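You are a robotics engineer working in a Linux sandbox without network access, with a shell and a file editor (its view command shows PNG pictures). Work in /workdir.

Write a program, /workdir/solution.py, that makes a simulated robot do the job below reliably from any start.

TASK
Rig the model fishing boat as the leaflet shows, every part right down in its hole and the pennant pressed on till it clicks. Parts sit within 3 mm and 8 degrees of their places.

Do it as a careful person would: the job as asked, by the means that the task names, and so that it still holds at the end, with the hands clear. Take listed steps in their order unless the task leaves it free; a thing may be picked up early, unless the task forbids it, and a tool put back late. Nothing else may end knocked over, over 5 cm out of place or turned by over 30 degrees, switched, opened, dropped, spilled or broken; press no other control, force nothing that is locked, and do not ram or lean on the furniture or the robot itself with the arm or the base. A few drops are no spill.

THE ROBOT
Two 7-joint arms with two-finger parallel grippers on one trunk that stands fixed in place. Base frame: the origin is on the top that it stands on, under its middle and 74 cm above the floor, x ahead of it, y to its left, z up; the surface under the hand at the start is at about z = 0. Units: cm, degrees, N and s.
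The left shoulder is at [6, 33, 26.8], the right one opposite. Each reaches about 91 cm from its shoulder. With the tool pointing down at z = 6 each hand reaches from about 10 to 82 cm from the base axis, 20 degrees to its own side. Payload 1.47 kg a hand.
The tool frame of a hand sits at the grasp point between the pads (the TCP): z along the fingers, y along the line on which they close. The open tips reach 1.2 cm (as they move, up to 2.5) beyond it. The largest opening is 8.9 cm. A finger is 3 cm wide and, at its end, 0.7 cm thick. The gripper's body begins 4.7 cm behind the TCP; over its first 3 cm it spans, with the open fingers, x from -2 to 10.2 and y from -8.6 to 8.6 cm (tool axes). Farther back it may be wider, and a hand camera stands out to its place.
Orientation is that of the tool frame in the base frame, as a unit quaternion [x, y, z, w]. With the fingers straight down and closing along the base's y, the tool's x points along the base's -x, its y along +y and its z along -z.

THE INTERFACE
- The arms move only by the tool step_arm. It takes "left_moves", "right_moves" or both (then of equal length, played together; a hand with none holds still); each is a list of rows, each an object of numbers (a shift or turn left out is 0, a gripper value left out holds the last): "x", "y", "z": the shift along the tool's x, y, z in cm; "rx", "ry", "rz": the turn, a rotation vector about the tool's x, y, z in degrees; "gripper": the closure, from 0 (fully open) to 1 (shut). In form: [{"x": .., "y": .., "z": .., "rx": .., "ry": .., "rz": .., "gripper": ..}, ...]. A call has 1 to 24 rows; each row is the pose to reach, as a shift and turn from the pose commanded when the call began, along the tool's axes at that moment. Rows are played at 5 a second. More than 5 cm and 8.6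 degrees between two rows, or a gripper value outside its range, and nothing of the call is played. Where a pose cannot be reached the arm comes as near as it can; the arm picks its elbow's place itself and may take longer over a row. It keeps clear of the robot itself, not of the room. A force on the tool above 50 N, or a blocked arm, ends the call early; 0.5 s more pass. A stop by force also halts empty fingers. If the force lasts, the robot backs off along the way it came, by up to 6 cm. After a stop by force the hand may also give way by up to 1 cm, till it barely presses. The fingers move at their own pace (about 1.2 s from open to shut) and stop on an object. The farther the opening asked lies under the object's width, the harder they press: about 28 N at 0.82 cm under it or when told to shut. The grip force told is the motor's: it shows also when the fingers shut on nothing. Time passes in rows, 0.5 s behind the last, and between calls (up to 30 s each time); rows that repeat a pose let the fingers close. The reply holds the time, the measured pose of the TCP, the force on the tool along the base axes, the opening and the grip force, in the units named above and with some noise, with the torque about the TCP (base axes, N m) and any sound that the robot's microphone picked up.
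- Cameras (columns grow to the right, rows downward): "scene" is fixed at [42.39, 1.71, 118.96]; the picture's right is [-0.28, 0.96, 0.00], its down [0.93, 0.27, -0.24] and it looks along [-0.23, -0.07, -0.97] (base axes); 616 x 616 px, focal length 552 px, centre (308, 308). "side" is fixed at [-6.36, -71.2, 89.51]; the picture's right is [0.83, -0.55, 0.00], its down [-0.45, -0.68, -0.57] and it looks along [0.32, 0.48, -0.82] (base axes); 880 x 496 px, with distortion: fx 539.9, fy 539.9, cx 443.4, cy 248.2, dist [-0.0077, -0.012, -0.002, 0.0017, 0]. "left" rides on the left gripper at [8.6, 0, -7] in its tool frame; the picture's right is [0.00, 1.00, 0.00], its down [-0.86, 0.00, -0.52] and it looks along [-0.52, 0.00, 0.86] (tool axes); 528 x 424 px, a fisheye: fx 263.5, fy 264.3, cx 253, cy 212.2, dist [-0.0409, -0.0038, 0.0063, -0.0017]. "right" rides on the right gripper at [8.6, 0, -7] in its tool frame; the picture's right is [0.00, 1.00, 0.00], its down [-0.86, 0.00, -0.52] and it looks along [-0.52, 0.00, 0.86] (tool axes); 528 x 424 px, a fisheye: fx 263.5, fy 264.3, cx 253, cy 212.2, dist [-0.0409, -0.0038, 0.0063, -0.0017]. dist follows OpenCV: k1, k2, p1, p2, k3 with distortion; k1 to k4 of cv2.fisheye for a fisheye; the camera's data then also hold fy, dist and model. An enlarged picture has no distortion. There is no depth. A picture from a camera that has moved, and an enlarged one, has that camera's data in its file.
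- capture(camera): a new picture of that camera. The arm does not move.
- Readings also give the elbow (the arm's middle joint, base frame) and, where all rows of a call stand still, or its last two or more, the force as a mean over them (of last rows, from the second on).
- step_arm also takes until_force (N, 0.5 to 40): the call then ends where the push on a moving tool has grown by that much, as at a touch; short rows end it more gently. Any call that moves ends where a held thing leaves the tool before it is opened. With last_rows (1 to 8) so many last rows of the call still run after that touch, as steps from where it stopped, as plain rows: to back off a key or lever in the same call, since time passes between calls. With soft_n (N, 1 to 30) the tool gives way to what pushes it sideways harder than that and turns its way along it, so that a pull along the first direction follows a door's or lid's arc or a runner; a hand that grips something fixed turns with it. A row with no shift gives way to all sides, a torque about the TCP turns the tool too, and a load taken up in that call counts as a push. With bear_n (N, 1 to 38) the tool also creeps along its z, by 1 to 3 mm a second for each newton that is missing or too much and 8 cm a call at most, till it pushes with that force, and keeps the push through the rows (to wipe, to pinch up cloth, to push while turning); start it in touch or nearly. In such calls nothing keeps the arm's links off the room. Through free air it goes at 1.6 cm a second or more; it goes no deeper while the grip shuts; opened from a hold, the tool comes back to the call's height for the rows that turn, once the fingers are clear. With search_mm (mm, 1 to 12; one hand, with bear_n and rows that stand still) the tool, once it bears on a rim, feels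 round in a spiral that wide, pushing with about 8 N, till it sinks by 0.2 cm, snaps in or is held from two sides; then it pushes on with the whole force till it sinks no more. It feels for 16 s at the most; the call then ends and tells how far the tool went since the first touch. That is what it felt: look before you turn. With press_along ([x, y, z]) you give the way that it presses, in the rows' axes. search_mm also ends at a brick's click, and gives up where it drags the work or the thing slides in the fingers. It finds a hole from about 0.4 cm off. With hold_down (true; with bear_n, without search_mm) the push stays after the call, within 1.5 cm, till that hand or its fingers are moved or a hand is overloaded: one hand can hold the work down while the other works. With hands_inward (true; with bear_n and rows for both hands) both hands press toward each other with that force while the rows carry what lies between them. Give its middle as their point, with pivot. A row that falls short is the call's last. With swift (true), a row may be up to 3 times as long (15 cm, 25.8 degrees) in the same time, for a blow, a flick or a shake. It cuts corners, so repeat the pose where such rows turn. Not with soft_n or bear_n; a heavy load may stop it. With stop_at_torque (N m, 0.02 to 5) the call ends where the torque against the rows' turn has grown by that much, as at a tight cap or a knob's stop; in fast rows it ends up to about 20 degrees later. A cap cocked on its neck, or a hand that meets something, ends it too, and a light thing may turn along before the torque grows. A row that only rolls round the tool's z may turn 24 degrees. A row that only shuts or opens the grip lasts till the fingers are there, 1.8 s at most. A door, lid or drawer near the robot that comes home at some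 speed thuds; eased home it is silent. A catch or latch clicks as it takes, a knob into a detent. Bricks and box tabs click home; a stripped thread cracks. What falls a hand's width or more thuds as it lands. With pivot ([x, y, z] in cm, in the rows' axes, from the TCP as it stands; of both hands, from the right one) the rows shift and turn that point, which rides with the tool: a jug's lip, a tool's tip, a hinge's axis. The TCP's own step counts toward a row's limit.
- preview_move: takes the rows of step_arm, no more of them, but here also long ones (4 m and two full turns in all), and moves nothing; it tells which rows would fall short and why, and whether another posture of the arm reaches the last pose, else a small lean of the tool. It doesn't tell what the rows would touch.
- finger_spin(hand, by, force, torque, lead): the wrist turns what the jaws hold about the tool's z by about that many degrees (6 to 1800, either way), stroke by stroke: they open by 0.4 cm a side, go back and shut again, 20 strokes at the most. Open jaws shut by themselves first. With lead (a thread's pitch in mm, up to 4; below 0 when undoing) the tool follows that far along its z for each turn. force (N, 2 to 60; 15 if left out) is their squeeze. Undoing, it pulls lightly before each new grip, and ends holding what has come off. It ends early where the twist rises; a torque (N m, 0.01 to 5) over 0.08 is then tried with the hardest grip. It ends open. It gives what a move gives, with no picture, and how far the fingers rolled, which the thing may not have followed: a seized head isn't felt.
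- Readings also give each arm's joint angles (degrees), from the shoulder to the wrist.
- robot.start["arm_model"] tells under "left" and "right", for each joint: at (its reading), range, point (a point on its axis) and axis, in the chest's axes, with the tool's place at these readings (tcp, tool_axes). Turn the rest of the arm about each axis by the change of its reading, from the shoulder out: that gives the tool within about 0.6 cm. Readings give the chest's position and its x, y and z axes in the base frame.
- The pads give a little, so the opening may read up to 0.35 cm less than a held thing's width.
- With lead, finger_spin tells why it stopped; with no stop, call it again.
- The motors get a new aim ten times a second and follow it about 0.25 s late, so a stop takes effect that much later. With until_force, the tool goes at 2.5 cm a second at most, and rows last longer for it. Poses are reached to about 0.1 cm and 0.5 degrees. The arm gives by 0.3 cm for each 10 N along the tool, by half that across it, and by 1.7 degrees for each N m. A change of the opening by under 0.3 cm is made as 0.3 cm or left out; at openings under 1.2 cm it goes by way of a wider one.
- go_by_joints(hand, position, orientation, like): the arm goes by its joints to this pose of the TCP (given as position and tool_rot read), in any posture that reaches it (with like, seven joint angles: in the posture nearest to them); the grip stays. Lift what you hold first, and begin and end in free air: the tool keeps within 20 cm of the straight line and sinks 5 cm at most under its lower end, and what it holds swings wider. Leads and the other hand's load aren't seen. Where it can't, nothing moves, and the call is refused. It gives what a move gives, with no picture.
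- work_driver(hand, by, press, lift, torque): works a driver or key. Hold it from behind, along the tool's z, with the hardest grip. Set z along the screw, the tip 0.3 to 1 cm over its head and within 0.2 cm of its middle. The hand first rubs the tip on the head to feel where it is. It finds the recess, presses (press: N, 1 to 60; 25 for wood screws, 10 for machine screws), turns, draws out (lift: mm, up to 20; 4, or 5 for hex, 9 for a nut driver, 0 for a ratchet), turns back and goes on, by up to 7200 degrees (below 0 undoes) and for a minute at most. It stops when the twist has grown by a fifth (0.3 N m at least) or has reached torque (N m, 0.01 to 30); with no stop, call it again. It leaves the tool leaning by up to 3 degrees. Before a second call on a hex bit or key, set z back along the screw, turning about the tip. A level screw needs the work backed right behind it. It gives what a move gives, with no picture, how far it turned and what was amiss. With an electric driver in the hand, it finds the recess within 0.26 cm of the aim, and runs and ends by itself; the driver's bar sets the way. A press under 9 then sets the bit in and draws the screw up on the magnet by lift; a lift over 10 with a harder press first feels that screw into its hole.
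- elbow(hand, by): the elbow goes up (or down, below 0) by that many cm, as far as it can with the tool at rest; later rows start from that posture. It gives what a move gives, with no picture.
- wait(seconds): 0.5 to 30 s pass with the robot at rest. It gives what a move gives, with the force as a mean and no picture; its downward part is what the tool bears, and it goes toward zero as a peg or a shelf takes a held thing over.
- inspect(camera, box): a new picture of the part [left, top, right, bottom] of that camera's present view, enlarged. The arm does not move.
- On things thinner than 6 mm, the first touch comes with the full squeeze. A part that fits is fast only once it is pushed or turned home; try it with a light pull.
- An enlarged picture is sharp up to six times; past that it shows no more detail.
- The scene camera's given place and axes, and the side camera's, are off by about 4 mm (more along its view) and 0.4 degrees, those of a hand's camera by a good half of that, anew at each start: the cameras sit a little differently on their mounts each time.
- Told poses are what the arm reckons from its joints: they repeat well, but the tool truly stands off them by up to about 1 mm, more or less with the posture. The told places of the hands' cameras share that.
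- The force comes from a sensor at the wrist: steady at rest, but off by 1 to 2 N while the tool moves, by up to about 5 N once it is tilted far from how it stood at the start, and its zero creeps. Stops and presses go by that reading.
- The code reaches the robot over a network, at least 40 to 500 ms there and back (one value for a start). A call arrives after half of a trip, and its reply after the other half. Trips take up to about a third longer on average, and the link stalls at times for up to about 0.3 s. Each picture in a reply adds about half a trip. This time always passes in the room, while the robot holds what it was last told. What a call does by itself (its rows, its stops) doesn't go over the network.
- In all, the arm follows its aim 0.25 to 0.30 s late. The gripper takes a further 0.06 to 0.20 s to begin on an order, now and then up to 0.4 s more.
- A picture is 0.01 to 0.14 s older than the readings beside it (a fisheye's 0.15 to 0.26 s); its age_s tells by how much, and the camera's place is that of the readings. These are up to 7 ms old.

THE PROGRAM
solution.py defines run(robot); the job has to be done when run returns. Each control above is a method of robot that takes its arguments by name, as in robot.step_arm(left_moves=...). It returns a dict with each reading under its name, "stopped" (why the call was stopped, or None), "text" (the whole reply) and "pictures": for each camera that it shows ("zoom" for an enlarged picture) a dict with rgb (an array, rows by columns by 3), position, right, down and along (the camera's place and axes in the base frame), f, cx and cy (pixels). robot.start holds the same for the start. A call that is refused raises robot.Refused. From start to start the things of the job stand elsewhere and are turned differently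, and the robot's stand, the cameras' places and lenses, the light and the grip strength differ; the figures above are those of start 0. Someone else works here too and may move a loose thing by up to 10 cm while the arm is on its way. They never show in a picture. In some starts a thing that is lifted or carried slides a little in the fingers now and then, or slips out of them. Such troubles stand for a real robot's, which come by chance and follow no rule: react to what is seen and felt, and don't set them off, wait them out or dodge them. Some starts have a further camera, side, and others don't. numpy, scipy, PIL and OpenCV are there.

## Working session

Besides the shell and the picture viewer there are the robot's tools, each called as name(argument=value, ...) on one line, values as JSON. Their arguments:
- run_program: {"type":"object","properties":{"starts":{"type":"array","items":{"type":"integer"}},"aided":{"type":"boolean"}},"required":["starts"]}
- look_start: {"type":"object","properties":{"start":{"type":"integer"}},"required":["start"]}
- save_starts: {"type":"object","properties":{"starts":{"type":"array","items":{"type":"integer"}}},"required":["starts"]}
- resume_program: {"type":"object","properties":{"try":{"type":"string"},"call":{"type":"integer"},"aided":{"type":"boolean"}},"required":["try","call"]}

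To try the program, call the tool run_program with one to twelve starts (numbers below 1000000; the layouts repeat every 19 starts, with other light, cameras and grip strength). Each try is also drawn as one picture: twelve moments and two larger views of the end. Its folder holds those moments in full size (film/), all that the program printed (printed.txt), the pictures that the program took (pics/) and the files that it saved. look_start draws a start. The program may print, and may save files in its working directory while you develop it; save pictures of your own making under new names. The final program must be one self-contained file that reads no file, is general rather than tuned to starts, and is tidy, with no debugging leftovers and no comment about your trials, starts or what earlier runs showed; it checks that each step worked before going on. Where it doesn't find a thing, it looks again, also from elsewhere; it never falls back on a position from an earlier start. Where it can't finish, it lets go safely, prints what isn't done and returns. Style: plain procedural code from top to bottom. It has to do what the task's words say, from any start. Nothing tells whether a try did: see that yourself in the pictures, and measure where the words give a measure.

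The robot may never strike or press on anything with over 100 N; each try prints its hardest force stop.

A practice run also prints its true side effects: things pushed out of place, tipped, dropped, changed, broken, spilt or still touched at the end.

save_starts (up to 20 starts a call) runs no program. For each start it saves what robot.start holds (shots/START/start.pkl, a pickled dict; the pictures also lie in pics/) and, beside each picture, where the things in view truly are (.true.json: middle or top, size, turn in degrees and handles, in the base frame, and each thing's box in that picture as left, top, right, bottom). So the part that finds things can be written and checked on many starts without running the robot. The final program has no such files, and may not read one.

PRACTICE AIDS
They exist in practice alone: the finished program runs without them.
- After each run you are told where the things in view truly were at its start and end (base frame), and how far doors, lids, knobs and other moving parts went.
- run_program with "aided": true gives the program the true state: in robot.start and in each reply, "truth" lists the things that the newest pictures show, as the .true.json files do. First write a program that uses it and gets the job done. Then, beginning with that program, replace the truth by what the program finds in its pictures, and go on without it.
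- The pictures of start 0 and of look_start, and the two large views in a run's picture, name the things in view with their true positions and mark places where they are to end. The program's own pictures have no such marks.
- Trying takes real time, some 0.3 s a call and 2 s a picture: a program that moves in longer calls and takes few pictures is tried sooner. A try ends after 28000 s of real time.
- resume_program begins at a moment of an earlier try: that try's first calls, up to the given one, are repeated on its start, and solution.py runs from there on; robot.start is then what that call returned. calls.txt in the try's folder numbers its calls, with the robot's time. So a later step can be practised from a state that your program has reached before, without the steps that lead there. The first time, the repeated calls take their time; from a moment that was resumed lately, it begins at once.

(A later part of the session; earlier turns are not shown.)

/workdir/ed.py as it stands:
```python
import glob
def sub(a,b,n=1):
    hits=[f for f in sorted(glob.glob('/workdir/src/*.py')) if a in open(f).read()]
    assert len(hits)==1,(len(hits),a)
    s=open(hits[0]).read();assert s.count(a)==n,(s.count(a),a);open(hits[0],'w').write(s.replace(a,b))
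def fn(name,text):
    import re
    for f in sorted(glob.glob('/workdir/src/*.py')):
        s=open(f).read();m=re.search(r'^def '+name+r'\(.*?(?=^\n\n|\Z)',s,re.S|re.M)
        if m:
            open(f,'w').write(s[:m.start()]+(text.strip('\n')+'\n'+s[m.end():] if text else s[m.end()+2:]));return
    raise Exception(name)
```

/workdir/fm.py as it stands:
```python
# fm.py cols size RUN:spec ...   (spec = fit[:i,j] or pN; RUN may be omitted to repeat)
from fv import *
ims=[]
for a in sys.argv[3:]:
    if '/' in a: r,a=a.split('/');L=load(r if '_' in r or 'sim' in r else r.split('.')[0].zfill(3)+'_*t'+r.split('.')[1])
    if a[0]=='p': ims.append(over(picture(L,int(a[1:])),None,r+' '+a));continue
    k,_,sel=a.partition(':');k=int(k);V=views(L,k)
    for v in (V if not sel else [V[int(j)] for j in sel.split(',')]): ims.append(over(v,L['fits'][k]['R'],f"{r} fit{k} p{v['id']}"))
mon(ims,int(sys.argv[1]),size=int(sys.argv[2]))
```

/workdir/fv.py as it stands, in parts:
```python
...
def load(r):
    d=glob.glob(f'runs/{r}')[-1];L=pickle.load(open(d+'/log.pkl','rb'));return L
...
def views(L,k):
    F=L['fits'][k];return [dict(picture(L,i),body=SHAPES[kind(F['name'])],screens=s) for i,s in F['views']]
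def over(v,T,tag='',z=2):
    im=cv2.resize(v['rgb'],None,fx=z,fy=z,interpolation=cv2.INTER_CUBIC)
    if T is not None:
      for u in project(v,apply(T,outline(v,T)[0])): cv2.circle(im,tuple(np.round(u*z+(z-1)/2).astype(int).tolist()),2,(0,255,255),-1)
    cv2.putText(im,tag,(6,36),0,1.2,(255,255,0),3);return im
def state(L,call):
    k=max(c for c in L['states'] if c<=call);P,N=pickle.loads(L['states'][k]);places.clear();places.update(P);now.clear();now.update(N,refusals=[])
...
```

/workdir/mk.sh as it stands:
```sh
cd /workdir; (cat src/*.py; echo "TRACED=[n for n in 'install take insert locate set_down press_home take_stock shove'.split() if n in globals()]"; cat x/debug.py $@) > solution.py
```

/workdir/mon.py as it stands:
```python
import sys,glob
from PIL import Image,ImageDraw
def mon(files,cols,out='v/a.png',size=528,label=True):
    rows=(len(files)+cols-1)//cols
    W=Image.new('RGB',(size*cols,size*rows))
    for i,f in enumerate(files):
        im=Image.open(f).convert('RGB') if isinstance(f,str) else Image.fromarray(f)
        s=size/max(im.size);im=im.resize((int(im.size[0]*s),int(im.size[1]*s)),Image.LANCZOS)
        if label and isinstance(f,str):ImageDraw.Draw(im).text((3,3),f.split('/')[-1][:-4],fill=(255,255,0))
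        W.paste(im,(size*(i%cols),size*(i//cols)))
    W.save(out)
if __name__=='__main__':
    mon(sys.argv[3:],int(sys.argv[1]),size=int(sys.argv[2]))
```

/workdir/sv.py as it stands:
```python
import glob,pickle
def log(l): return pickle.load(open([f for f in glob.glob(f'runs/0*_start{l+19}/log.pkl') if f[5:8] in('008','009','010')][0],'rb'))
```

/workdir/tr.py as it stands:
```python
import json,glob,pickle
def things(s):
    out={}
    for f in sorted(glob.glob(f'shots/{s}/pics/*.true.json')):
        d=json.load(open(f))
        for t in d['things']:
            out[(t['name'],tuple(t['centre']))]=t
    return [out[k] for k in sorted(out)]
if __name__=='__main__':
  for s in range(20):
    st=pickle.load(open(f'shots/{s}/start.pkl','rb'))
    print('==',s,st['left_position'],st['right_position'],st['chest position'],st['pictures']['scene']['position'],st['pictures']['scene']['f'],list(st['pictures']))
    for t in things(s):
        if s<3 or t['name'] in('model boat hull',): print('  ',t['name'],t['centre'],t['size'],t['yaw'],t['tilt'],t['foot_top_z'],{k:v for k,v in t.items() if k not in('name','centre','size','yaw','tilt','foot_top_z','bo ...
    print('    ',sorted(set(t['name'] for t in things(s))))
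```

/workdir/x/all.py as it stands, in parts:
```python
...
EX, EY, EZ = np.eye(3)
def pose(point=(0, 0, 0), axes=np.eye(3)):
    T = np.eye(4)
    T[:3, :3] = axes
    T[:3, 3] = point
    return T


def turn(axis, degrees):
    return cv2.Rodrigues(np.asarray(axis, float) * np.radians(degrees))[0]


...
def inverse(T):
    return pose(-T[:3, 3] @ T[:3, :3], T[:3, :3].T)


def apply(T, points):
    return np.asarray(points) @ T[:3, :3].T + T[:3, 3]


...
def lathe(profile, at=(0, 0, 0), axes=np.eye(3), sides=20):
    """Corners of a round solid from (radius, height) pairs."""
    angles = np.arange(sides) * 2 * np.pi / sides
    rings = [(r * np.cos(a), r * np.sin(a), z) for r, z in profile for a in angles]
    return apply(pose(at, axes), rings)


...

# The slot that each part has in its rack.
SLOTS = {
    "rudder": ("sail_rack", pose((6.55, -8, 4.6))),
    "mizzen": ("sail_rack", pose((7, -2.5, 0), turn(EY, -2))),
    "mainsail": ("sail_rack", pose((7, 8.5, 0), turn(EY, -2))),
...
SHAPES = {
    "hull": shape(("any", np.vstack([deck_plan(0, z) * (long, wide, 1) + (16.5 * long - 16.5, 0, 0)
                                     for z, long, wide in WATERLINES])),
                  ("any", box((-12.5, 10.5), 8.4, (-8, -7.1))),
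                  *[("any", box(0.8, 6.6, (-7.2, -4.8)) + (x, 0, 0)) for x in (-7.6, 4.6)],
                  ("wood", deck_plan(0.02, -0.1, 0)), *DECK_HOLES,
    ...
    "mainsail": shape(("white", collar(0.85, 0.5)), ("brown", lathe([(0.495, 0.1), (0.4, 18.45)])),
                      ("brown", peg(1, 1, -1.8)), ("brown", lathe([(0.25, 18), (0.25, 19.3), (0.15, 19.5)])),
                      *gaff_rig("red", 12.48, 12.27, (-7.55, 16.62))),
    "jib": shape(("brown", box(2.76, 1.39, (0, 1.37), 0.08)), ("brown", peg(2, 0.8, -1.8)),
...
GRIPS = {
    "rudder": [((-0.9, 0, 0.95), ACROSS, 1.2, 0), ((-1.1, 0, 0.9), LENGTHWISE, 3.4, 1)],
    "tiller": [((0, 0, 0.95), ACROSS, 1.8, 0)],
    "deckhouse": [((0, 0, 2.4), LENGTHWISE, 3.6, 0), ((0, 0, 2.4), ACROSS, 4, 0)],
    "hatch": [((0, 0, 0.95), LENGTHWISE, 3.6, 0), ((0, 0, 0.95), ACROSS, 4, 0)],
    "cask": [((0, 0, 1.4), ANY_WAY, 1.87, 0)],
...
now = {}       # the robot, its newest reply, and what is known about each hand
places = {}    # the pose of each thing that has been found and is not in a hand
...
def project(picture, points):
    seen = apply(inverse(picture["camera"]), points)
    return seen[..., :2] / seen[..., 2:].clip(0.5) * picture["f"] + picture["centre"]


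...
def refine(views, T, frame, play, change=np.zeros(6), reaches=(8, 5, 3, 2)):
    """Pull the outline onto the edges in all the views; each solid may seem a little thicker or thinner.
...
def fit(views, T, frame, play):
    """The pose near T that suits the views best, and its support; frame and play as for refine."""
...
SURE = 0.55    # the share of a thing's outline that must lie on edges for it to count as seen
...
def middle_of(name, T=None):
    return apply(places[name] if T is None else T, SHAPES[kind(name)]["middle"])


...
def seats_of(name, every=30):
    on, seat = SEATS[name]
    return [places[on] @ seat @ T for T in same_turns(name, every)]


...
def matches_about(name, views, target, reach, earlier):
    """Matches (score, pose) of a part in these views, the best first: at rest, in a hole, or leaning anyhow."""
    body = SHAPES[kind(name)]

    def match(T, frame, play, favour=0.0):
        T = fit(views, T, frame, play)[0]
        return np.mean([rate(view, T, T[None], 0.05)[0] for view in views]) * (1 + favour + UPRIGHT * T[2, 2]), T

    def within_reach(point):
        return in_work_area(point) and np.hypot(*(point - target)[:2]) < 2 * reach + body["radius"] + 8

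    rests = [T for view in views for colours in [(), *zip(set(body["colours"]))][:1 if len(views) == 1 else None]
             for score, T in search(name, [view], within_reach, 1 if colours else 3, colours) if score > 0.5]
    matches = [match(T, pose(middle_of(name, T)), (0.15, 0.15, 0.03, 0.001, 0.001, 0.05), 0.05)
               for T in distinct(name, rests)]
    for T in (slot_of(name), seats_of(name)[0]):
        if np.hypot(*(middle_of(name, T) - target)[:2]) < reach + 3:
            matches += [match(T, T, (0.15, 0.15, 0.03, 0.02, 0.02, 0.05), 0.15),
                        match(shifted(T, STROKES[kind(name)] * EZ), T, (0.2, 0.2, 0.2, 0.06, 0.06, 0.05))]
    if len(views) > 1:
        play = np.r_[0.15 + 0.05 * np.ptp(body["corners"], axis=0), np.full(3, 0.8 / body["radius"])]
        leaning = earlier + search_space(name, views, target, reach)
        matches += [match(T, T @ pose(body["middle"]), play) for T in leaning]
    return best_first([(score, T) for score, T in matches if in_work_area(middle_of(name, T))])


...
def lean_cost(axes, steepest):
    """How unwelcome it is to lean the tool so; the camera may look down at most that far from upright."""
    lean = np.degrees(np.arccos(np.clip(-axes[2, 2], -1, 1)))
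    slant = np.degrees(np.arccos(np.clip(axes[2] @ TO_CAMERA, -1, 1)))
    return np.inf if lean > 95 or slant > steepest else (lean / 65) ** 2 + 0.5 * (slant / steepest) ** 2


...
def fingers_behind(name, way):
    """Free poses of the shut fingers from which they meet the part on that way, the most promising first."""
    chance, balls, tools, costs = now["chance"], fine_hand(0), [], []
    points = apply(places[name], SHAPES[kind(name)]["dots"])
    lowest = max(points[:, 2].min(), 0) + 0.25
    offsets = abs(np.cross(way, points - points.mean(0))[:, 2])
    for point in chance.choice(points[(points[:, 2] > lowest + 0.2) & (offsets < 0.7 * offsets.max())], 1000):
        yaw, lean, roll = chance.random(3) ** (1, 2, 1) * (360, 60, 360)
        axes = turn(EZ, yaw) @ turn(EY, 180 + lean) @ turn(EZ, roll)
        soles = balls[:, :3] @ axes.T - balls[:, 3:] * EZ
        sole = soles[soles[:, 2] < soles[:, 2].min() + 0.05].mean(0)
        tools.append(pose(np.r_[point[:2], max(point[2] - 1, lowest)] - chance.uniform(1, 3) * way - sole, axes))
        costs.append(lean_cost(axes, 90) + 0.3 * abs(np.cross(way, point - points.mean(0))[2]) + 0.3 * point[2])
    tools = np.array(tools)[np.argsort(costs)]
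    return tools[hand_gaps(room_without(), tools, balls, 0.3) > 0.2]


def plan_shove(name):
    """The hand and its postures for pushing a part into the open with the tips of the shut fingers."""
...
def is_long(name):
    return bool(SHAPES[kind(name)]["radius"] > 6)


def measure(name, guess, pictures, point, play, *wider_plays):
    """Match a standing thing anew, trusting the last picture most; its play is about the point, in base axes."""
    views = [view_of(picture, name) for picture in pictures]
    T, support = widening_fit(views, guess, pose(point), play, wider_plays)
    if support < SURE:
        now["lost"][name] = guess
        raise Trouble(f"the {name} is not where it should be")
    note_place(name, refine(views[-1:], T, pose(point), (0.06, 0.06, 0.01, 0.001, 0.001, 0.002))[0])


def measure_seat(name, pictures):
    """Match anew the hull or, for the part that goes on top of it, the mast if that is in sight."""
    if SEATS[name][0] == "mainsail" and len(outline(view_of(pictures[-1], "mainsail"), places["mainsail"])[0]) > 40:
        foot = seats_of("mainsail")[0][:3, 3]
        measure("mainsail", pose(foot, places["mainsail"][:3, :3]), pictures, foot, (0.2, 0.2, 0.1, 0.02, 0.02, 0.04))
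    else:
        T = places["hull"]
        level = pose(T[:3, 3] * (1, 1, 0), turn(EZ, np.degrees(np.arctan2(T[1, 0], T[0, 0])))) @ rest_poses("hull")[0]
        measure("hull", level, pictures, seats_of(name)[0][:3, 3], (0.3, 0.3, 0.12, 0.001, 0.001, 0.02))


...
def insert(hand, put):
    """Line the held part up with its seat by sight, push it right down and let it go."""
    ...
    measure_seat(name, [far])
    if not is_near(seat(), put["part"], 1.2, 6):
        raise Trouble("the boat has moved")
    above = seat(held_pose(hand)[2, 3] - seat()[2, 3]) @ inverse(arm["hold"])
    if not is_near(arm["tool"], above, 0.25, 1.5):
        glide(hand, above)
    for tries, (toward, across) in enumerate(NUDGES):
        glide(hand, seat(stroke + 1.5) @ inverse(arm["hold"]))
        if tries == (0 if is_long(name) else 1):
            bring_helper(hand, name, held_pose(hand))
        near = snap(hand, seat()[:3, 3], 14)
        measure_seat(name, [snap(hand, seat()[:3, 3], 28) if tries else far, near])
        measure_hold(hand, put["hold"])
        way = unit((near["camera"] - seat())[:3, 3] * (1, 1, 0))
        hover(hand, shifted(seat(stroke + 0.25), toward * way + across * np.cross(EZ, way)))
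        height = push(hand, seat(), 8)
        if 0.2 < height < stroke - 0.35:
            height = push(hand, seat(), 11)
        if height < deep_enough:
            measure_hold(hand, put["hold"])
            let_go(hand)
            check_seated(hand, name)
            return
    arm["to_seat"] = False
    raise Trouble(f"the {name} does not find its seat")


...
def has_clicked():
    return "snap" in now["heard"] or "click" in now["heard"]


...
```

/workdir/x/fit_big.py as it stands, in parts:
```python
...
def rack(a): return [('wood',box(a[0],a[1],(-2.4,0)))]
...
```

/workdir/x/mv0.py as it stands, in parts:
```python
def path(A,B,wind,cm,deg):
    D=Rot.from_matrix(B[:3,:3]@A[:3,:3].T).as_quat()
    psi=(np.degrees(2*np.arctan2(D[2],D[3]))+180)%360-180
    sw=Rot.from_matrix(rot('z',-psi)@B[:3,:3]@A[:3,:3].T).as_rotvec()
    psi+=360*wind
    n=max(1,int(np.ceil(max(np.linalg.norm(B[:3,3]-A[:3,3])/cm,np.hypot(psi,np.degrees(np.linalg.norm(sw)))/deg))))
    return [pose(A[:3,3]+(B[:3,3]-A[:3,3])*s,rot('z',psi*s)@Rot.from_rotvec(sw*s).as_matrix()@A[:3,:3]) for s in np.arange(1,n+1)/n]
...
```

```bash
cd /workdir && cat > x/hs.py <<'EOF'
import glob,re,sys,collections
import numpy as np
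H=collections.defaultdict(list);N=collections.defaultdict(list)
for d in sorted(sum([glob.glob(f'runs/{r}_start*') for r in sys.argv[1:]],[])):
    last=None;n=0;stop=None
    for l in open(d+'/printed.txt'):
        if 'PLAN' in l:n=0
        if "'until_force': 8" in l or "'until_force': 11" in l: stop='FORCE' in l
        if l.startswith('  OFF'):last=float(re.findall(r'\[([^]]*)\]',l)[1].split()[2]);n+=1
        if l.startswith('  SEAT') and last is not None:
            k=l.split()[1];H[k].append((last,stop,'True' in l));N[k].append(n);last=None
for k,v in H.items():
    v=np.array(v);print(k,len(v),np.percentile(v[v[:,2]>0,0],[0,10,50,90,100]).round(2),'nostop',int((v[:,1]==0).sum()),'nothome',int((v[:,2]==0).sum()),'pushes',np.bincount(N[k])[1:])
EOF
python3 x/hs.py 038; echo; python3 x/hs.py 028 034 036 037
```

```text
rudder 12 [-0.12 -0.12 -0.06  0.05  0.08] nostop 0 nothome 0 pushes [8 1 0 1 1 1]
tiller 13 [-0.27 -0.16 -0.05  0.1   0.16] nostop 0 nothome 1 pushes [11  2]
deckhouse 12 [-0.22 -0.12 -0.04  0.08  0.1 ] nostop 0 nothome 0 pushes [6 2 0 2 0 2]
hatch 12 [-0.16 -0.13 -0.02  0.06  0.07] nostop 0 nothome 0 pushes [4 4 0 3 0 0 0 0 0 1]
cask 12 [-0.09 -0.07 -0.03  0.06  0.16] nostop 0 nothome 0 pushes [9 1 1 1]
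windlass 12 [-0.27 -0.21 -0.14  0.05  0.05] nostop 0 nothome 0 pushes [9 3]
mizzen 12 [-0.14 -0.14 -0.1  -0.02 -0.02] nostop 0 nothome 0 pushes [12]
mainsail 12 [-0.16 -0.13 -0.1  -0.06 -0.05] nostop 2 nothome 0 pushes [11  1]
jib 12 [-0.12 -0.09 -0.07 -0.04 -0.02] nostop 0 nothome 0 pushes [11  1]
pole 23 [-0.33 -0.22 -0.11 -0.04  0.03] nostop 4 nothome 0 pushes [18  4  1]
pennant 11 [0.01 0.06 0.11 0.2  0.2 ] nostop 0 nothome 0 pushes [8 2 0 1]

rudder 20 [-0.15 -0.1  -0.07  0.02  0.03] nostop 1 nothome 0 pushes [12  4  0  2  0  2]
tiller 15 [-0.21 -0.1   0.01  0.09  0.14] nostop 1 nothome 0 pushes [14  1]
deckhouse 19 [-0.18 -0.12 -0.03  0.07  0.13] nostop 0 nothome 0 pushes [14  3  0  1  0  1]
hatch 16 [-0.16 -0.13 -0.02  0.04  0.04] nostop 0 nothome 0 pushes [8 6 0 0 0 2]
cask 20 [-0.1  -0.07  0.    0.06  0.1 ] nostop 0 nothome 0 pushes [11  4  1  2  0  1  0  0  0  0  0  0  1]
windlass 16 [-0.22 -0.18 -0.09  0.    0.04] nostop 0 nothome 0 pushes [8 5 0 1 1 0 1]
mizzen 18 [-0.28 -0.15 -0.08 -0.03  0.04] nostop 1 nothome 0 pushes [15  3]
mainsail 14 [-0.17 -0.14 -0.11 -0.04  0.  ] nostop 1 nothome 0 pushes [12  2]
jib 16 [-0.16 -0.14 -0.08  0.04  0.05] nostop 0 nothome 0 pushes [12  3  0  0  0  1]
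pole 27 [-0.46 -0.23 -0.08  0.02  0.05] nostop 3 nothome 1 pushes [20  4  1  1  0  1]
pennant 10 [0.08 0.08 0.12 0.16 0.26] nostop 0 nothome 0 pushes [1 5 1 0 1 1 0 0 1]
```

```bash
cd /workdir && cat > /tmp/e.py <<'EOF'
from ed import *
sub('''        foot = seats_of("mainsail")[0][:3, 3]
        measure("mainsail", pose(foot, places["mainsail"][:3, :3]), pictures, foot, (0.2, 0.2, 0.1, 0.02, 0.02, 0.04))
''','''        T = seats_of("mainsail")[0] @ pose(axes=RAKE)
        measure("mainsail", T, pictures, apply(T, 12 * EZ), (0.15, 0.15, 0.1, 0.008, 0.008, 0.02))
''')
sub('''# The slot that each part has in its rack.
''','''RAKE = turn(EY, -1.9)    # a mast leans in its hole under the weight of its sail

# The slot that each part has in its rack.
''')
sub("turn(EY, -2))", "RAKE)", 2)
sub('''        if tries == (0 if is_long(name) else 1):''','''        if tries == (0 if is_long(name) or name == "pennant" else 1):''')
sub('''        if height < deep_enough:
''','''        beside_mast = name == "pennant" and height < -0.13 and not has_clicked()
        if height < deep_enough and not beside_mast:
''')
sub("** (1, 2, 1) * (360, 60, 360)", "** (1, 1.5, 1) * (360, 90, 360)")
sub("offsets.max())], 1000)", "offsets.max())], 2000)")
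sub("costs.append(lean_cost(axes, 90) +", "costs.append(lean_cost(axes, 150) +")
EOF
PYTHONPATH=. python3 /tmp/e.py; sh mk.sh; cat x/res.py; cat fv.py | head -30; cat dev.py
```

```text
def restore(robot, run, call):
    L = pickle.load(open(f"/workdir/runs/{run}/log.pkl", "rb"))
    P, N = pickle.loads(L["states"][max(c for c in L["states"] if c <= call)])
    places.update(P); now.update(N, robot=robot)
    robot.start = dict(pickle.load(open(f"/workdir/shots/{int(run.split('start')[1]) % 19}/start.pkl", "rb")), **{k: v for k, v in robot.start.items() if k != "pictures"})
    note_readings(robot.start); DBG["calls"] = call
    return L
from dev import *
import sys
def load(r):
    d=glob.glob(f'runs/{r}')[-1];L=pickle.load(open(d+'/log.pkl','rb'));return L
def picture(L,i):
    p=dict(L['raw'][i]);rgb=cv2.imdecode(p['jpg'],1)[...,::-1].copy()
    smooth = cv2.GaussianBlur(rgb.astype(np.float32), (0, 0), 1.0)
    slopes = np.array([cv2.Sobel(smooth, -1, 1, 0), cv2.Sobel(smooth, -1, 0, 1)]) / 8
    return dict(p,rgb=rgb,smooth=smooth,slopes=slopes,distances=[])
def views(L,k):
    F=L['fits'][k];return [dict(picture(L,i),body=SHAPES[kind(F['name'])],screens=s) for i,s in F['views']]
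def over(v,T,tag='',z=2):
    im=cv2.resize(v['rgb'],None,fx=z,fy=z,interpolation=cv2.INTER_CUBIC)
    if T is not None:
      for u in project(v,apply(T,outline(v,T)[0])): cv2.circle(im,tuple(np.round(u*z+(z-1)/2).astype(int).tolist()),2,(0,255,255),-1)
    cv2.putText(im,tag,(6,36),0,1.2,(255,255,0),3);return im
def state(L,call):
    k=max(c for c in L['states'] if c<=call);P,N=pickle.loads(L['states'][k]);places.clear();places.update(P);now.clear();now.update(N,refusals=[])
if __name__=='__main__':
    L=load(sys.argv[1]);ims=[]
    for a in sys.argv[4:]:
        if a[0]=='p': ims.append(over(picture(L,int(a[1:])),None,a));continue
        k,_,sel=a.partition(':');k=int(k);V=views(L,k)
        for v in (V if not sel else [V[int(j)] for j in sel.split(',')]): ims.append(over(v,L['fits'][k]['R'],f"fit{k} p{v['id']}"))
    mon(ims,int(sys.argv[2]),size=int(sys.argv[3]))
import os,glob,pickle,time,json
os.environ['OMP_NUM_THREADS']='1'
def source(): return ''.join(open(f).read() for f in sorted(glob.glob('/workdir/src/*.py')))
open('/workdir/x/all.py','w').write(source())
exec(compile(source(),'/workdir/x/all.py','exec'))
np.set_printoptions(precision=2,suppress=True,linewidth=200)
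from mon import mon
from sv import log
from tr import things
NAMES={'model boat hull':'hull','red mainsail':'mainsail','white jib':'jib','yellow mizzen sail':'mizzen','fishing pole':'pole','deckhouse':'deckhouse','hatch cover':'hatch','windlass':'windlass','little cask':'cask','rudder':'rudder','tiller':'tiller','blue pennant':'pennant'}
class Fake:
    class Refused(Exception):pass
    def __init__(s,l): s.start=pickle.load(open(f'/workdir/shots/{l}/start.pkl','rb'))
def truth(l):
    o={}
    for t in things(l):
        n=NAMES.get(t['name'])
        if n and n!='pole' and t['tilt']<10:
            R=turn(EZ,t['yaw']);o[n]=pose(t['centre']-R@SHAPES[n]['middle'],R)
    o['hull'][2,3]=8
    o['sail_rack']=o['rudder']@inverse(SLOTS['rudder'][1]);o['fittings_rack']=o['tiller']@inverse(SLOTS['tiller'][1])
    for r in('sail_rack','fittings_rack'):o[r][2,3]=2.4
    for n,(r,T) in SLOTS.items():
        if n not in FITTINGS:o[n]=o[r]@T
    return o
def pic(e):
    now[e['hand']]['width']=e['width'];p=read_picture(e['hand'],e['pic']);p['rgb']=e['pic']['rgb'];p['tag']=e['tag'];return p
def draw(p,items,crop=False,bodies=None):
    im=cv2.resize(p['rgb'],None,fx=2,fy=2,interpolation=cv2.INTER_CUBIC);us=[]
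    for n,T in items.items():
        b=bodies[n] if bodies else SHAPES[kind(n)]
        for u in project(p,apply(T,outline(dict(p,body=b,screens={} if bodies else screens(p,n)),T)[0])):
            cv2.circle(im,tuple(np.round(u*2+.5).astype(int).tolist()),1,(0,255,255),-1);us.append(u*2)
    if crop and len(us):
        us=np.array(us);c=(us.min(0)+us.max(0))/2;r=min(528,int(np.ptp(us,axis=0).max()/2+25));c=np.clip(c,r,1056-r).astype(int)
        im=im[c[1]-r:c[1]+r,c[0]-r:c[0]+r]
    return im
def pair(w):
    F=pose((0,w/2,tip_reach(w)));return shape(*[(c,apply(T,p)) for T in(F,pose(axes=turn(EZ,180))@F) for c,p in SHAPES['finger']['solids']],*SHAPES['palm']['solids'])
def cal(L):
    for h in HANDS:
        E=[e for e in L if e['tag']=='cal' and e['hand']==h];P=[pic(e) for e in E];T0=P[0]['tool']
        B=[pair(e['width']) for e in E]
        for p in P:p['camera']=T0@CAMERA
        T,s=refine([dict(p,body=b,screens={}) for p,b in zip(P,B)],T0,T0@CAMERA,np.array([.25,.25,.5,.004,.004,.004]),reaches=(60,40,25,15,8,5,3))
        now[h]['camera']=inverse(T)@T0@CAMERA
    return [draw(p,{'f':T},bodies={'f':b}) for p,b in zip(P,B)]
```

```bash
cd /workdir && cat > /tmp/t.py <<'EOF'
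import sys;sys.path.insert(0,'/workdir')
from fv import *
for s in range(76,88):
    L=load(f'038_start{s}');out=f'{s}:'
    c=min(c for c,b in L['states'].items() if 'pole 2' in pickle.loads(b)[1]['seated']);state(L,c)
    T=seats_of('mainsail')[0]@pose(axes=RAKE);n=0
    for k,F in enumerate(L['fits']):
        if F['name']=='mainsail' and F['play'] is not None and tuple(F['play'])==(0.2, 0.2, 0.1, 0.02, 0.02, 0.04) and len(F['views'])==2 and n<3:
            R,sup=fit(views(L,k),T,pose(apply(T,12*EZ)),(0.15, 0.15, 0.1, 0.008, 0.008, 0.02));n+=1
            top=lambda X:apply(inverse(T)@X,19*EZ)[:2]
            out+=f" | {F['s']:.2f} {top(F['R'])} > {sup:.2f} {top(R)}"
    print(out)
L=load('038_start87');c=[c for c,b in L['states'].items()];state(L,sorted(c)[-3]);print(sorted(c)[-6:],'pennant' in places)
for cc in sorted(c)[::-1]:
    state(L,cc)
    if 'pennant' in places:break
print(apply(inverse(places['hull']),middle_of('pennant')),(inverse(places['hull'])@places['pennant']))
for i in range(3):
  t=time.time()
  try:h,p=plan_shove('pennant');print(h,p['shift']@places['hull'][:3,:3])
  except Trouble as e:print(e)
  print(time.time()-t)
EOF
python3 /tmp/t.py
```

```text
76: | 0.74 [ 0.08 -0.15] > 0.73 [ 0.03 -0.13] | 0.76 [ 0.07 -0.11] > 0.74 [ 0.04 -0.1 ] | 0.77 [-0.14 -0.08] > 0.71 [-0.03 -0.11]
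77: | 0.73 [-0.07 -0.01] > 0.72 [-0.08 -0.01] | 0.84 [-0.1 -0. ] > 0.83 [-0.09  0.  ] | 0.79 [ 0.01 -0.02] > 0.78 [-0.07 -0.03]
78: | 0.70 [-0.05 -0.21] > 0.71 [-0.04 -0.21] | 0.74 [-0.07 -0.13] > 0.73 [-0.06 -0.13] | 0.72 [-0.07 -0.14] > 0.72 [-0.07 -0.14]
79: | 0.70 [0.02 0.18] > 0.73 [-0.05  0.17] | 0.80 [0.04 0.23] > 0.80 [-0.    0.19] | 0.84 [0.12 0.21] > 0.84 [-0.02  0.19]
80: | 0.72 [-0.1   0.08] > 0.74 [-0.1   0.07] | 0.71 [-0.11  0.05] > 0.71 [-0.1   0.07] | 0.84 [-0.02  0.12] > 0.83 [-0.04  0.11]
81: | 0.78 [0.13 0.02] > 0.81 [0.09 0.02] | 0.83 [0.24 0.03] > 0.77 [0.05 0.04] | 0.80 [0.25 0.07] > 0.79 [0.03 0.06]
82: | 0.73 [-0.19 -0.17] > 0.75 [-0.31 -0.18] | 0.70 [-0.27 -0.27] > 0.70 [-0.21 -0.22] | 0.72 [-0.38 -0.23] > 0.71 [-0.35 -0.23]
83: | 0.79 [-0.05 -0.16] > 0.79 [-0.04 -0.17] | 0.80 [-0.05 -0.05] > 0.78 [-0.04 -0.05] | 0.82 [-0.08 -0.13] > 0.80 [-0.05 -0.13]
84: | 0.73 [-0.29 -0.1 ] > 0.74 [-0.27 -0.1 ] | 0.74 [-0.42 -0.08] > 0.75 [-0.17 -0.08] | 0.75 [-0.58 -0.13] > 0.77 [-0.19 -0.12]
85: | 0.76 [0.03 0.04] > 0.75 [0.01 0.05] | 0.82 [0.11 0.09] > 0.80 [0.02 0.09] | 0.85 [0.16 0.09] > 0.87 [0.   0.08]
86: | 0.68 [-0.3  -0.09] > 0.68 [-0.19 -0.09] | 0.78 [-0.1 -0.2] > 0.78 [-0.07 -0.16] | 0.75 [-0.04 -0.18] > 0.74 [-0.07 -0.18]
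87: | 0.75 [-0.32 -0.09] > 0.74 [-0.28 -0.08] | 0.64 [ 0.36 -0.1 ] > 0.73 [-0.26 -0.1 ] | 0.62 [ 0.43 -0.07] > 0.72 [-0.22 -0.05]
[730, 761, 794, 824, 858, 896] True
[ 2.62 -1.36  0.67] [[ 0.93 -0.1  -0.36  4.34]
 [-0.35  0.08 -0.93 -0.97]
 [ 0.12  0.99  0.03  0.81]
 [ 0.    0.    0.    1.  ]]
no hand reaches the pennant
3.8262107372283936
no hand reaches the pennant
3.9105820655822754
no hand reaches the pennant
3.938415288925171
```

```bash
cd /workdir && cat > /tmp/t.py <<'EOF'
import sys;sys.path.insert(0,'/workdir')
from fv import *
ims=[]
for s in range(76,88):
    L=load(f'038_start{s}')
    c=min(c for c,b in L['states'].items() if 'pole 2' in pickle.loads(b)[1]['seated']);state(L,c)
    T=seats_of('mainsail')[0]@pose(axes=RAKE)
    for k,F in enumerate(L['fits']):
        if F['name']=='mainsail' and F['play'] is not None and tuple(F['play'])==(0.2, 0.2, 0.1, 0.02, 0.02, 0.04) and len(F['views'])==2:
            V=views(L,k);R,sup=fit(V,T,pose(apply(T,12*EZ)),(0.15, 0.15, 0.1, 0.008, 0.008, 0.02))
            R=refine(V[-1:], R, pose(apply(T,12*EZ)), (0.06, 0.06, 0.01, 0.001, 0.001, 0.002))[0]
            im=over(V[-1],R,'',4);u=(project(V[-1],apply(R,19*EZ))*4).astype(int);im=im[u[1]-200:u[1]+200,u[0]-200:u[0]+200].copy()
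            cv2.putText(im,str(s),(6,36),0,1.2,(255,255,0),3);ims.append(im);break
mon(ims,4,size=360)
EOF
python3 /tmp/t.py
```

```text
(no output)
```

View /workdir/v/a.png

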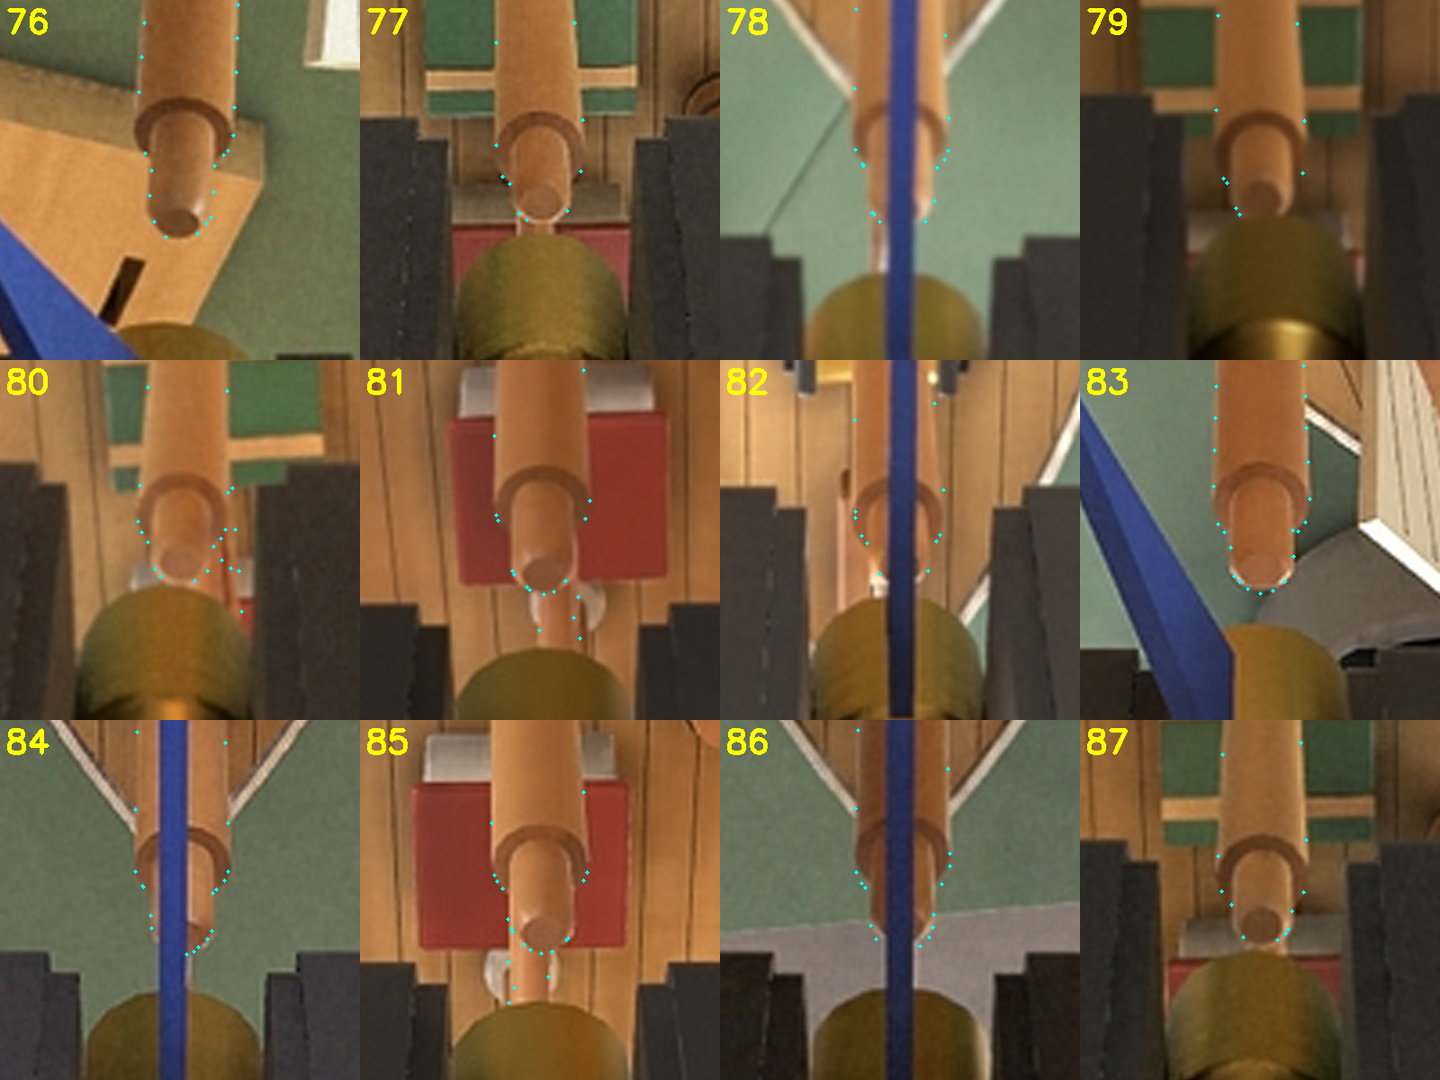

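```bash
cd /workdir && cat > /tmp/e.py <<'EOF'
from ed import *
sub('''("brown", lathe([(0.25, 18), (0.25, 19.3), (0.15, 19.5)])),
''','''("brown", lathe([(0.25, 18.46), (0.25, 19.3), (0.15, 19.5)])),
                      *[("dark", lathe([(r, z - 0.002), (r, z + 0.01)])) for r, z in ((0.402, 18.45), (0.152, 19.5))],
''')
sub('''    rests = [T for view in views for colours in [(), *zip(set(body["colours"]))][:1 if len(views) == 1 else None]
''','''    palettes = [(), *zip(np.unique(body["colours"][body["dot_owner"][:100]]))][:1 if len(views) == 1 else None]
    rests = [T for view in views for colours in palettes
''')
EOF
PYTHONPATH=. python3 /tmp/e.py; sed -i 's/;ims.append(im);break/;ims.append(im);print(s,round(sup,2),apply(inverse(T)@R,19*EZ)-19*EZ);break/' /tmp/t.py; python3 /tmp/t.py; python3 -c "
from dev import *
for n in GRIPS:b=SHAPES[n];print(n,np.unique(b['colours'][b['dot_owner'][:100]]),np.unique(b['colours'][b['dot_owner'][:200]]))"
```

```text
76 0.74 [-0.07 -0.09  0.05]
77 0.7 [-0.06  0.    0.01]
78 0.69 [-0.06 -0.22 -0.04]
79 0.73 [-0.    0.19  0.  ]
80 0.67 [-0.08  0.07  0.  ]
81 0.73 [ 0.08  0.03 -0.05]
82 0.71 [-0.32 -0.18  0.04]
83 0.75 [-0.05 -0.16  0.04]
84 0.71 [-0.25 -0.09 -0.02]
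85 0.72 [-0.01  0.05 -0.01]
86 0.63 [-0.23 -0.09 -0.11]
87 0.74 [-0.29 -0.08  0.06]
rudder ['red' 'white'] ['red' 'white']
tiller ['black' 'dark'] ['black' 'dark']
deckhouse ['black' 'red' 'white'] ['black' 'red' 'white']
hatch ['green' 'wood'] ['green' 'wood']
cask ['black' 'brown'] ['black' 'brown']
windlass ['black' 'yellow'] ['black' 'yellow']
mizzen ['brown' 'white' 'yellow'] ['brown' 'white' 'yellow']
mainsail ['brown' 'red' 'white'] ['brown' 'red' 'white']
jib ['brown' 'white'] ['brown' 'white']
pole ['white' 'wood'] ['white' 'wood']
pennant ['blue' 'yellow'] ['blue' 'yellow']
```

View /workdir/v/a.png

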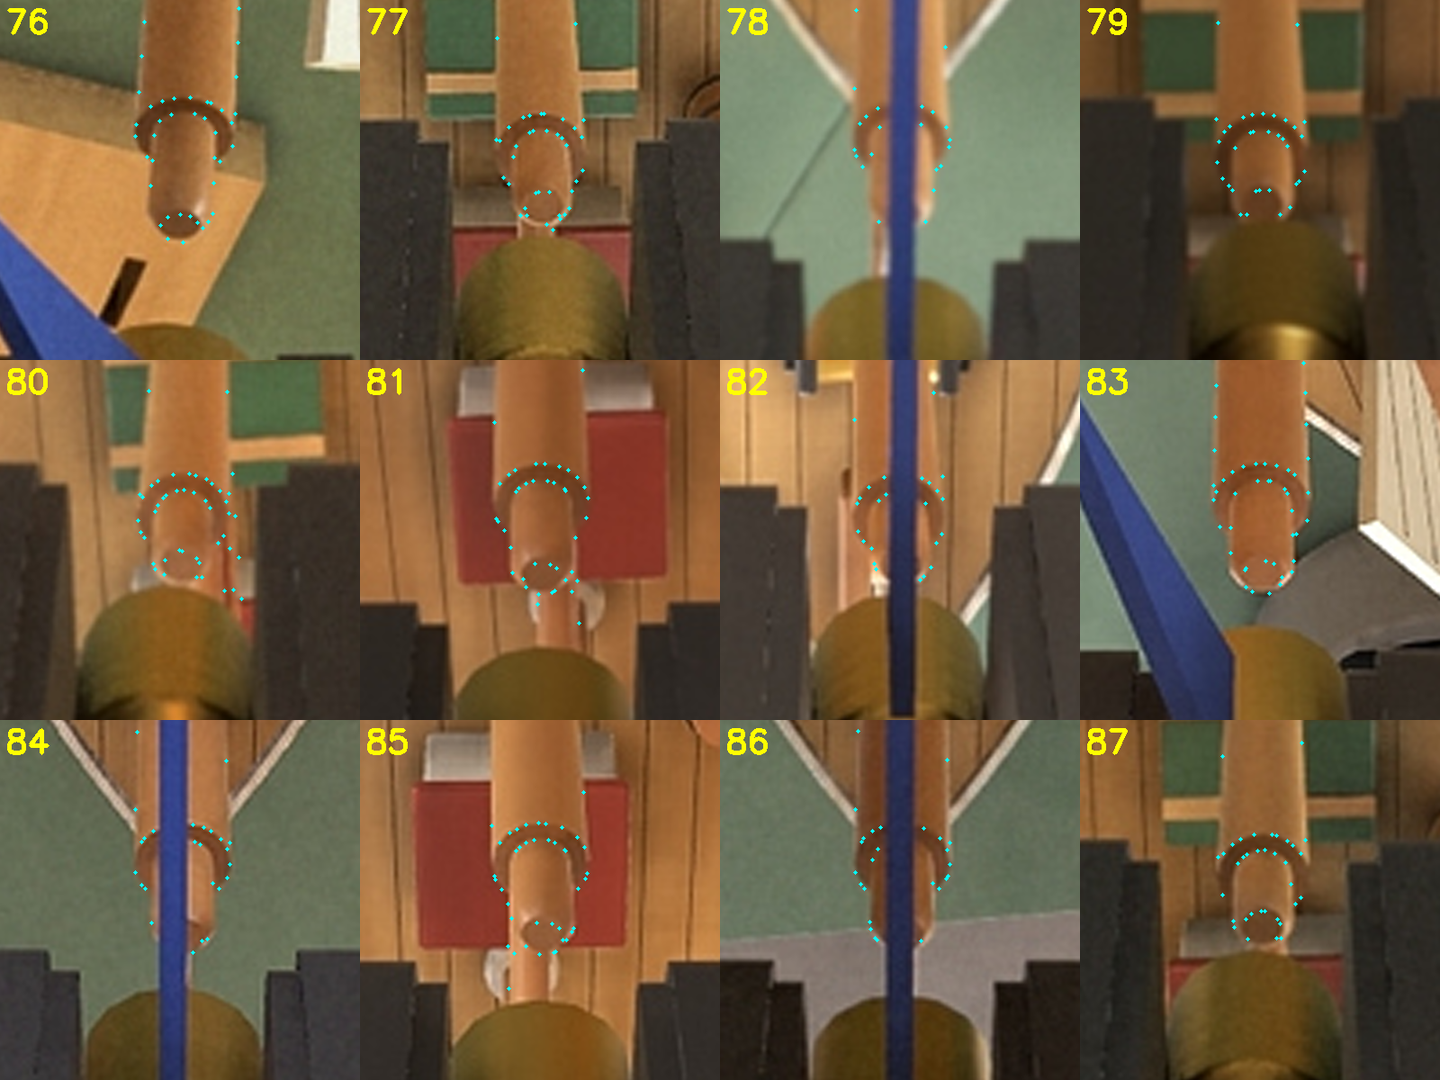

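```bash
cd /workdir && cat > /tmp/e.py <<'EOF'
from ed import *
sub("(0.25, 19.3), (0.15, 19.5)","(0.25, 19.25), (0.15, 19.45)")
sub("(0.152, 19.5))]","(0.152, 19.45))]")
sub('''    if support < SURE:
        now["lost"][name] = guess''','''    if support < SURE - 0.12 * (name in now["seated"]):
        now["lost"][name] = guess''')
EOF
PYTHONPATH=. python3 /tmp/e.py; cat > cx.sh <<'EOF'
# cx.sh RUN.START regex [before [after]]: context of a log line
grep -m${5:-1} -B${3:-5} -A${4:-1} -E "$2" runs/$(printf %03d ${1%.*})_start${1#*.}/printed.txt | sed "s/{'until_force': \([0-9]*\)}/u\1/; s/ step//" | tr -s ' ' | cut -c1-125; echo
EOF
sh cx.sh 38.76 "rudder is not" 4; sh cx.sh 38.77 "met some" 7; sh cx.sh 38.81 "fallen short" 5;  sh cx.sh 38.81 "windlass is not" 3; sh cx.sh 38.82 "pole 2 is not" 4; sh cx.sh 38.79 "no way" 7 4; sh cx.sh 38.80 "no way" 7 4; grep -l "SEAT tiller False" runs/038*/printed.txt
```

```text
 #36 t83 go_b r [25.32, 31.65, 16.0] F[-1.0, -1.7, 0.3] w5.14 
 fit0 rudder p[11] sup 0.89 d [0.01 0.18 0.08] r [ 0.3 0. -0. ]
 #38 t88 r [25.0, 31.85, 9.99] F[-0.1, -0.2, -0.2] w5.14 u6 
 fit1 rudder p[11, 12] sup 0.45 d [ 0.02 -0.03 -0.06] r [-0.9 -1.5 -0.3]
Trouble: the rudder is not where it should be.
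 #40 t91 r [25.05, 31.9, 16.04] F[0.2, -0.3, 0.0] w5.14 u20 

 #202 t337 l [24.07, 25.32, 12.04] F[-0.2, 0.1, -0.8] w4.0 u6 
 #203 t338 l [24.16, 25.35, 12.26] F[-0.1, 0.0, -0.8] w4.0 u6 
 #204 t341 l [24.14, 25.29, 11.42] F[-0.2, -0.8, -0.6] w4.0 u8 stopped in row 12 (left hand): FORCE 
 OFF 8 [ 0.1 -0.17] [ 0.11 -0.11 0.8 ] [ 0.1 0.7 -0. ]
 #205 t343 l [24.12, 25.3, 11.34] F[-1.5, 3.3, 5.2] w4.0 u11 stopped in row 6 (left hand): FORCE 
 OFF 11 [ 0.11 -0.11] [ 0.1 -0.12 0.71] [0. 1.3 0.1]
 #206 t344 l [24.12, 25.34, 11.37] F[-0.2, -0.3, -0.3] w4.0 u6 stopped in row 1 (left hand): FORCE 
Trouble: the left hand has met something.
 #207 t347 l [24.21, 25.35, 17.36] F[-0.1, 0.0, -1.0] w4.0 u20 

 #90 t205 go_b l [44.0, -34.27, 31.66] F[-1.2, 0.0, -0.5] w4.28 
 #91 t206 go_b l [48.04, -29.47, 21.35] F[-1.5, -0.3, -0.4] w4.28 
 #92 t208 go_b l [39.91, -30.9, 11.79] F[-0.6, 0.3, -0.3] w4.28 
 fit29 deckhouse p[31] sup 0.97 d [-0.04 0.05 -0.03] r [-0.4 0.3 0.4]
 #94 t214 l [41.14, -33.72, 2.89] F[-0.3, 0.5, -0.1] w4.28 u6 
Trouble: the left hand has fallen short.
 #95 t219 l [39.6, -30.95, 11.34] F[-0.6, 0.0, -0.4] w4.28 u20 

 fit97 windlass p[83] sup 0.63 d [-0.07 -0.24 -0.06] r [-0. -0. -0.4]
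 #247 t524 r [47.94, -12.51, 4.31] F[-0.6, 0.4, -0.8] w4.8 u6 
 fit98 windlass p[83, 84] sup 0.52 d [-0.08 -0.31 -0.15] r [-0. -0. -0.2]
Trouble: the windlass is not where it should be.
 #249 t528 r [48.95, -13.02, 8.64] F[-0.8, 0.3, -1.1] w4.8 u20 

 fit182 hull p[153, 154] sup 0.72 d [-0.24 -0.06 -0.11] r [ 0. -0. -0.3]
 fit183 hull p[155] sup 0.82 d [0.11 0.4 0.03] r [ 0. -0. 0.]
 fit184 pole 2 p[153, 154, 155] sup 0.51 d [ 0.01 -0.01 -0.02] r [-0.5 0.6 0.3]
 fit185 pole 2 p[153, 154, 155] sup 0.52 d [ 0.22 0.05 -0.01] r [ 0.2 -0.8 1.8]
Trouble: the pole 2 is not where it should be.
> locate pole 2 [1411s]

 fit11 tiller p[20] sup 0.84 d [0.16 0.01 0.02] r [0. 0. 0.1]
 #66 t146 l [26.44, -28.7, 5.43] F[0.3, 0.2, 0.3] w3.56 u6 
 fit12 tiller p[20, 21] sup 0.85 d [0.17 0.01 0.01] r [0. 0. 0.2]
 #68 t149 l [26.45, -28.7, 5.45] F[0.2, 0.2, 0.2] w1.81 
 #69 t152 l [26.45, -28.66, 11.4] F[0.0, 0.2, 0.2] w1.81 u20 
> insert left [340s]
 #70 t155 go_b l [30.92, -5.61, 17.22] F[-0.1, 0.0, 0.2] w1.81 
 REFUSED go_by_joints it found no way there; nothing moved
 REFUSED go_by_joints it found no way there; nothing moved
 #73 t157 go_b l [28.58, -2.92, 17.94] F[0.3, 0.4, 0.4] w1.81 
 REFUSED go_by_joints it found no way there; nothing moved
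 REFUSED go_by_joints it found no way there; nothing moved

 fit124 windlass p[99] sup 0.83 d [-0.05 -0.03 -0.07] r [0.1 0.1 0.5]
 #267 t546 r [18.43, -38.85, 4.34] F[-0.1, 0.0, -0.1] w4.8 u6 
 fit125 windlass p[99, 100] sup 0.82 d [-0.08 -0.01 -0.12] r [0.1 0.1 0.4]
 #269 t549 r [18.44, -38.85, 4.36] F[-0.7, 0.0, 0.3] w3.0 
 #270 t553 r [18.46, -38.87, 11.87] F[-0.5, 0.1, -0.2] w3.0 u20 
> insert right [1041s]
 #271 t554 go_b r [28.22, -37.75, 15.05] F[-0.9, 0.0, 0.3] w3.0 
 REFUSED go_by_joints it found no way there; nothing moved
 #273 t556 go_b r [51.4, -29.65, 30.22] F[-1.0, -0.5, 0.5] w3.0 
 REFUSED go_by_joints it found no way there; nothing moved
 #275 t558 go_b r [51.54, -25.78, 31.68] F[-1.3, -0.8, 1.3] w3.0 
 REFUSED go_by_joints it found no way there; nothing moved

runs/038_start84/printed.txt
```

```bash
cd /workdir && sh cx.sh 38.79 "finds no way" 12 8; sh cx.sh 38.80 "finds no way" 10 6; sh cx.sh 38.84 "SEAT tiller False" 10 3; python3 fm.py 4 400 38.76/0 1:1 38.81/98 38.82/184 && echo
```

```text
 #73 t157 go_b l [28.58, -2.92, 17.94] F[0.3, 0.4, 0.4] w1.81 
 REFUSED go_by_joints it found no way there; nothing moved
 REFUSED go_by_joints it found no way there; nothing moved
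 REFUSED go_by_joints it found no way there; nothing moved
 REFUSED go_by_joints it found no way there; nothing moved
 #78 t160 l [20.11, 7.72, 21.85] F[0.3, 0.3, 0.3] w1.81 
 #79 t162 go_b l [19.89, -0.03, 40.44] F[0.7, -0.1, 0.7] w1.81 
 REFUSED go_by_joints it found no way there; nothing moved
 REFUSED go_by_joints it found no way there; nothing moved
 #82 t164 go_b l [20.81, 0.35, 39.57] F[0.6, -0.3, 0.8] w1.81 
 REFUSED go_by_joints it found no way there; nothing moved
 REFUSED go_by_joints it found no way there; nothing moved
Trouble: the left arm finds no way.
> insert left [362s]
 REFUSED go_by_joints it found no way there; nothing moved
 REFUSED go_by_joints it found no way there; nothing moved
 REFUSED go_by_joints it found no way there; nothing moved
 REFUSED go_by_joints it found no way there; nothing moved
 REFUSED go_by_joints it found no way there; nothing moved
 REFUSED go_by_joints it found no way there; nothing moved
 REFUSED go_by_joints it found no way there; nothing moved

 REFUSED go_by_joints it found no way there; nothing moved
 #275 t558 go_b r [51.54, -25.78, 31.68] F[-1.3, -0.8, 1.3] w3.0 
 REFUSED go_by_joints it found no way there; nothing moved
 REFUSED go_by_joints it found no way there; nothing moved
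 REFUSED go_by_joints it found no way there; nothing moved
 REFUSED go_by_joints it found no way there; nothing moved
 REFUSED go_by_joints it found no way there; nothing moved
 REFUSED go_by_joints it found no way there; nothing moved
 REFUSED go_by_joints it found no way there; nothing moved
 REFUSED go_by_joints it found no way there; nothing moved
Trouble: the right arm finds no way.
> insert right [1053s]
 REFUSED go_by_joints it found no way there; nothing moved
 REFUSED go_by_joints it found no way there; nothing moved
 #286 t562 go_b r [50.2, -26.07, 29.18] F[-1.1, -1.0, 0.5] w3.0 
 REFUSED go_by_joints it found no way there; nothing moved
 #288 t568 r [30.83, 9.52, 18.81] F[-0.3, 0.1, 0.0] w3.0 

 #78 t155 r [0.58, 13.4, 12.59] F[0.7, -0.3, -0.1] w1.8 u8 stopped in row 19 (right hand): FORCE 
 OFF 8 [0.07 0.05] [0.05 0.05 0.36] [0. 0.3 0.2]
 #79 t158 r [0.58, 13.42, 12.52] F[0.4, -0.2, -0.6] w1.8 u11 stopped in row 8 (right hand): FORCE 
 OFF 11 [0.05 0.05] [0.06 0.08 0.3 ] [ 0.2 -0.1 0.2]
 fit18 tiller p[26] sup 0.89 d [-0.13 0.01 -0. ] r [-0. -0.7 0.1]
 #81 t160 r [0.57, 13.34, 12.52] F[0.2, 0.0, -0.6] w2.72 
 #83 t163 r [0.49, 13.39, 17.03] F[0.1, 0.0, -0.7] w2.72 u20 
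 fit19 hull p[27, 28] sup 0.69 d [-0. -0.07 -0.08] r [0. 0. 0.2]
 fit20 tiller p[27, 28] sup 0.78 d [0.1 0.06 0.12] r [-0.4 3.7 -0. ]
 fit21 tiller p[27, 28] sup 0.87 d [-0.19 0.01 0.26] r [ 0.2 1.5 -0.2]
 SEAT tiller False [-0.08 0.06 0.38] [-0. 5.2 -0.2]
 PLAN tiller right 1.4 lean 3 2 w 1.8 tcp [ 0. -0. 2.8] x [ 1. -0. -0.] to [0, 0, 9] 
> take tiller [366s]
 #85 t166 r [0.48, 13.39, 17.0] F[0.2, -0.1, -0.9] w3.64 
```

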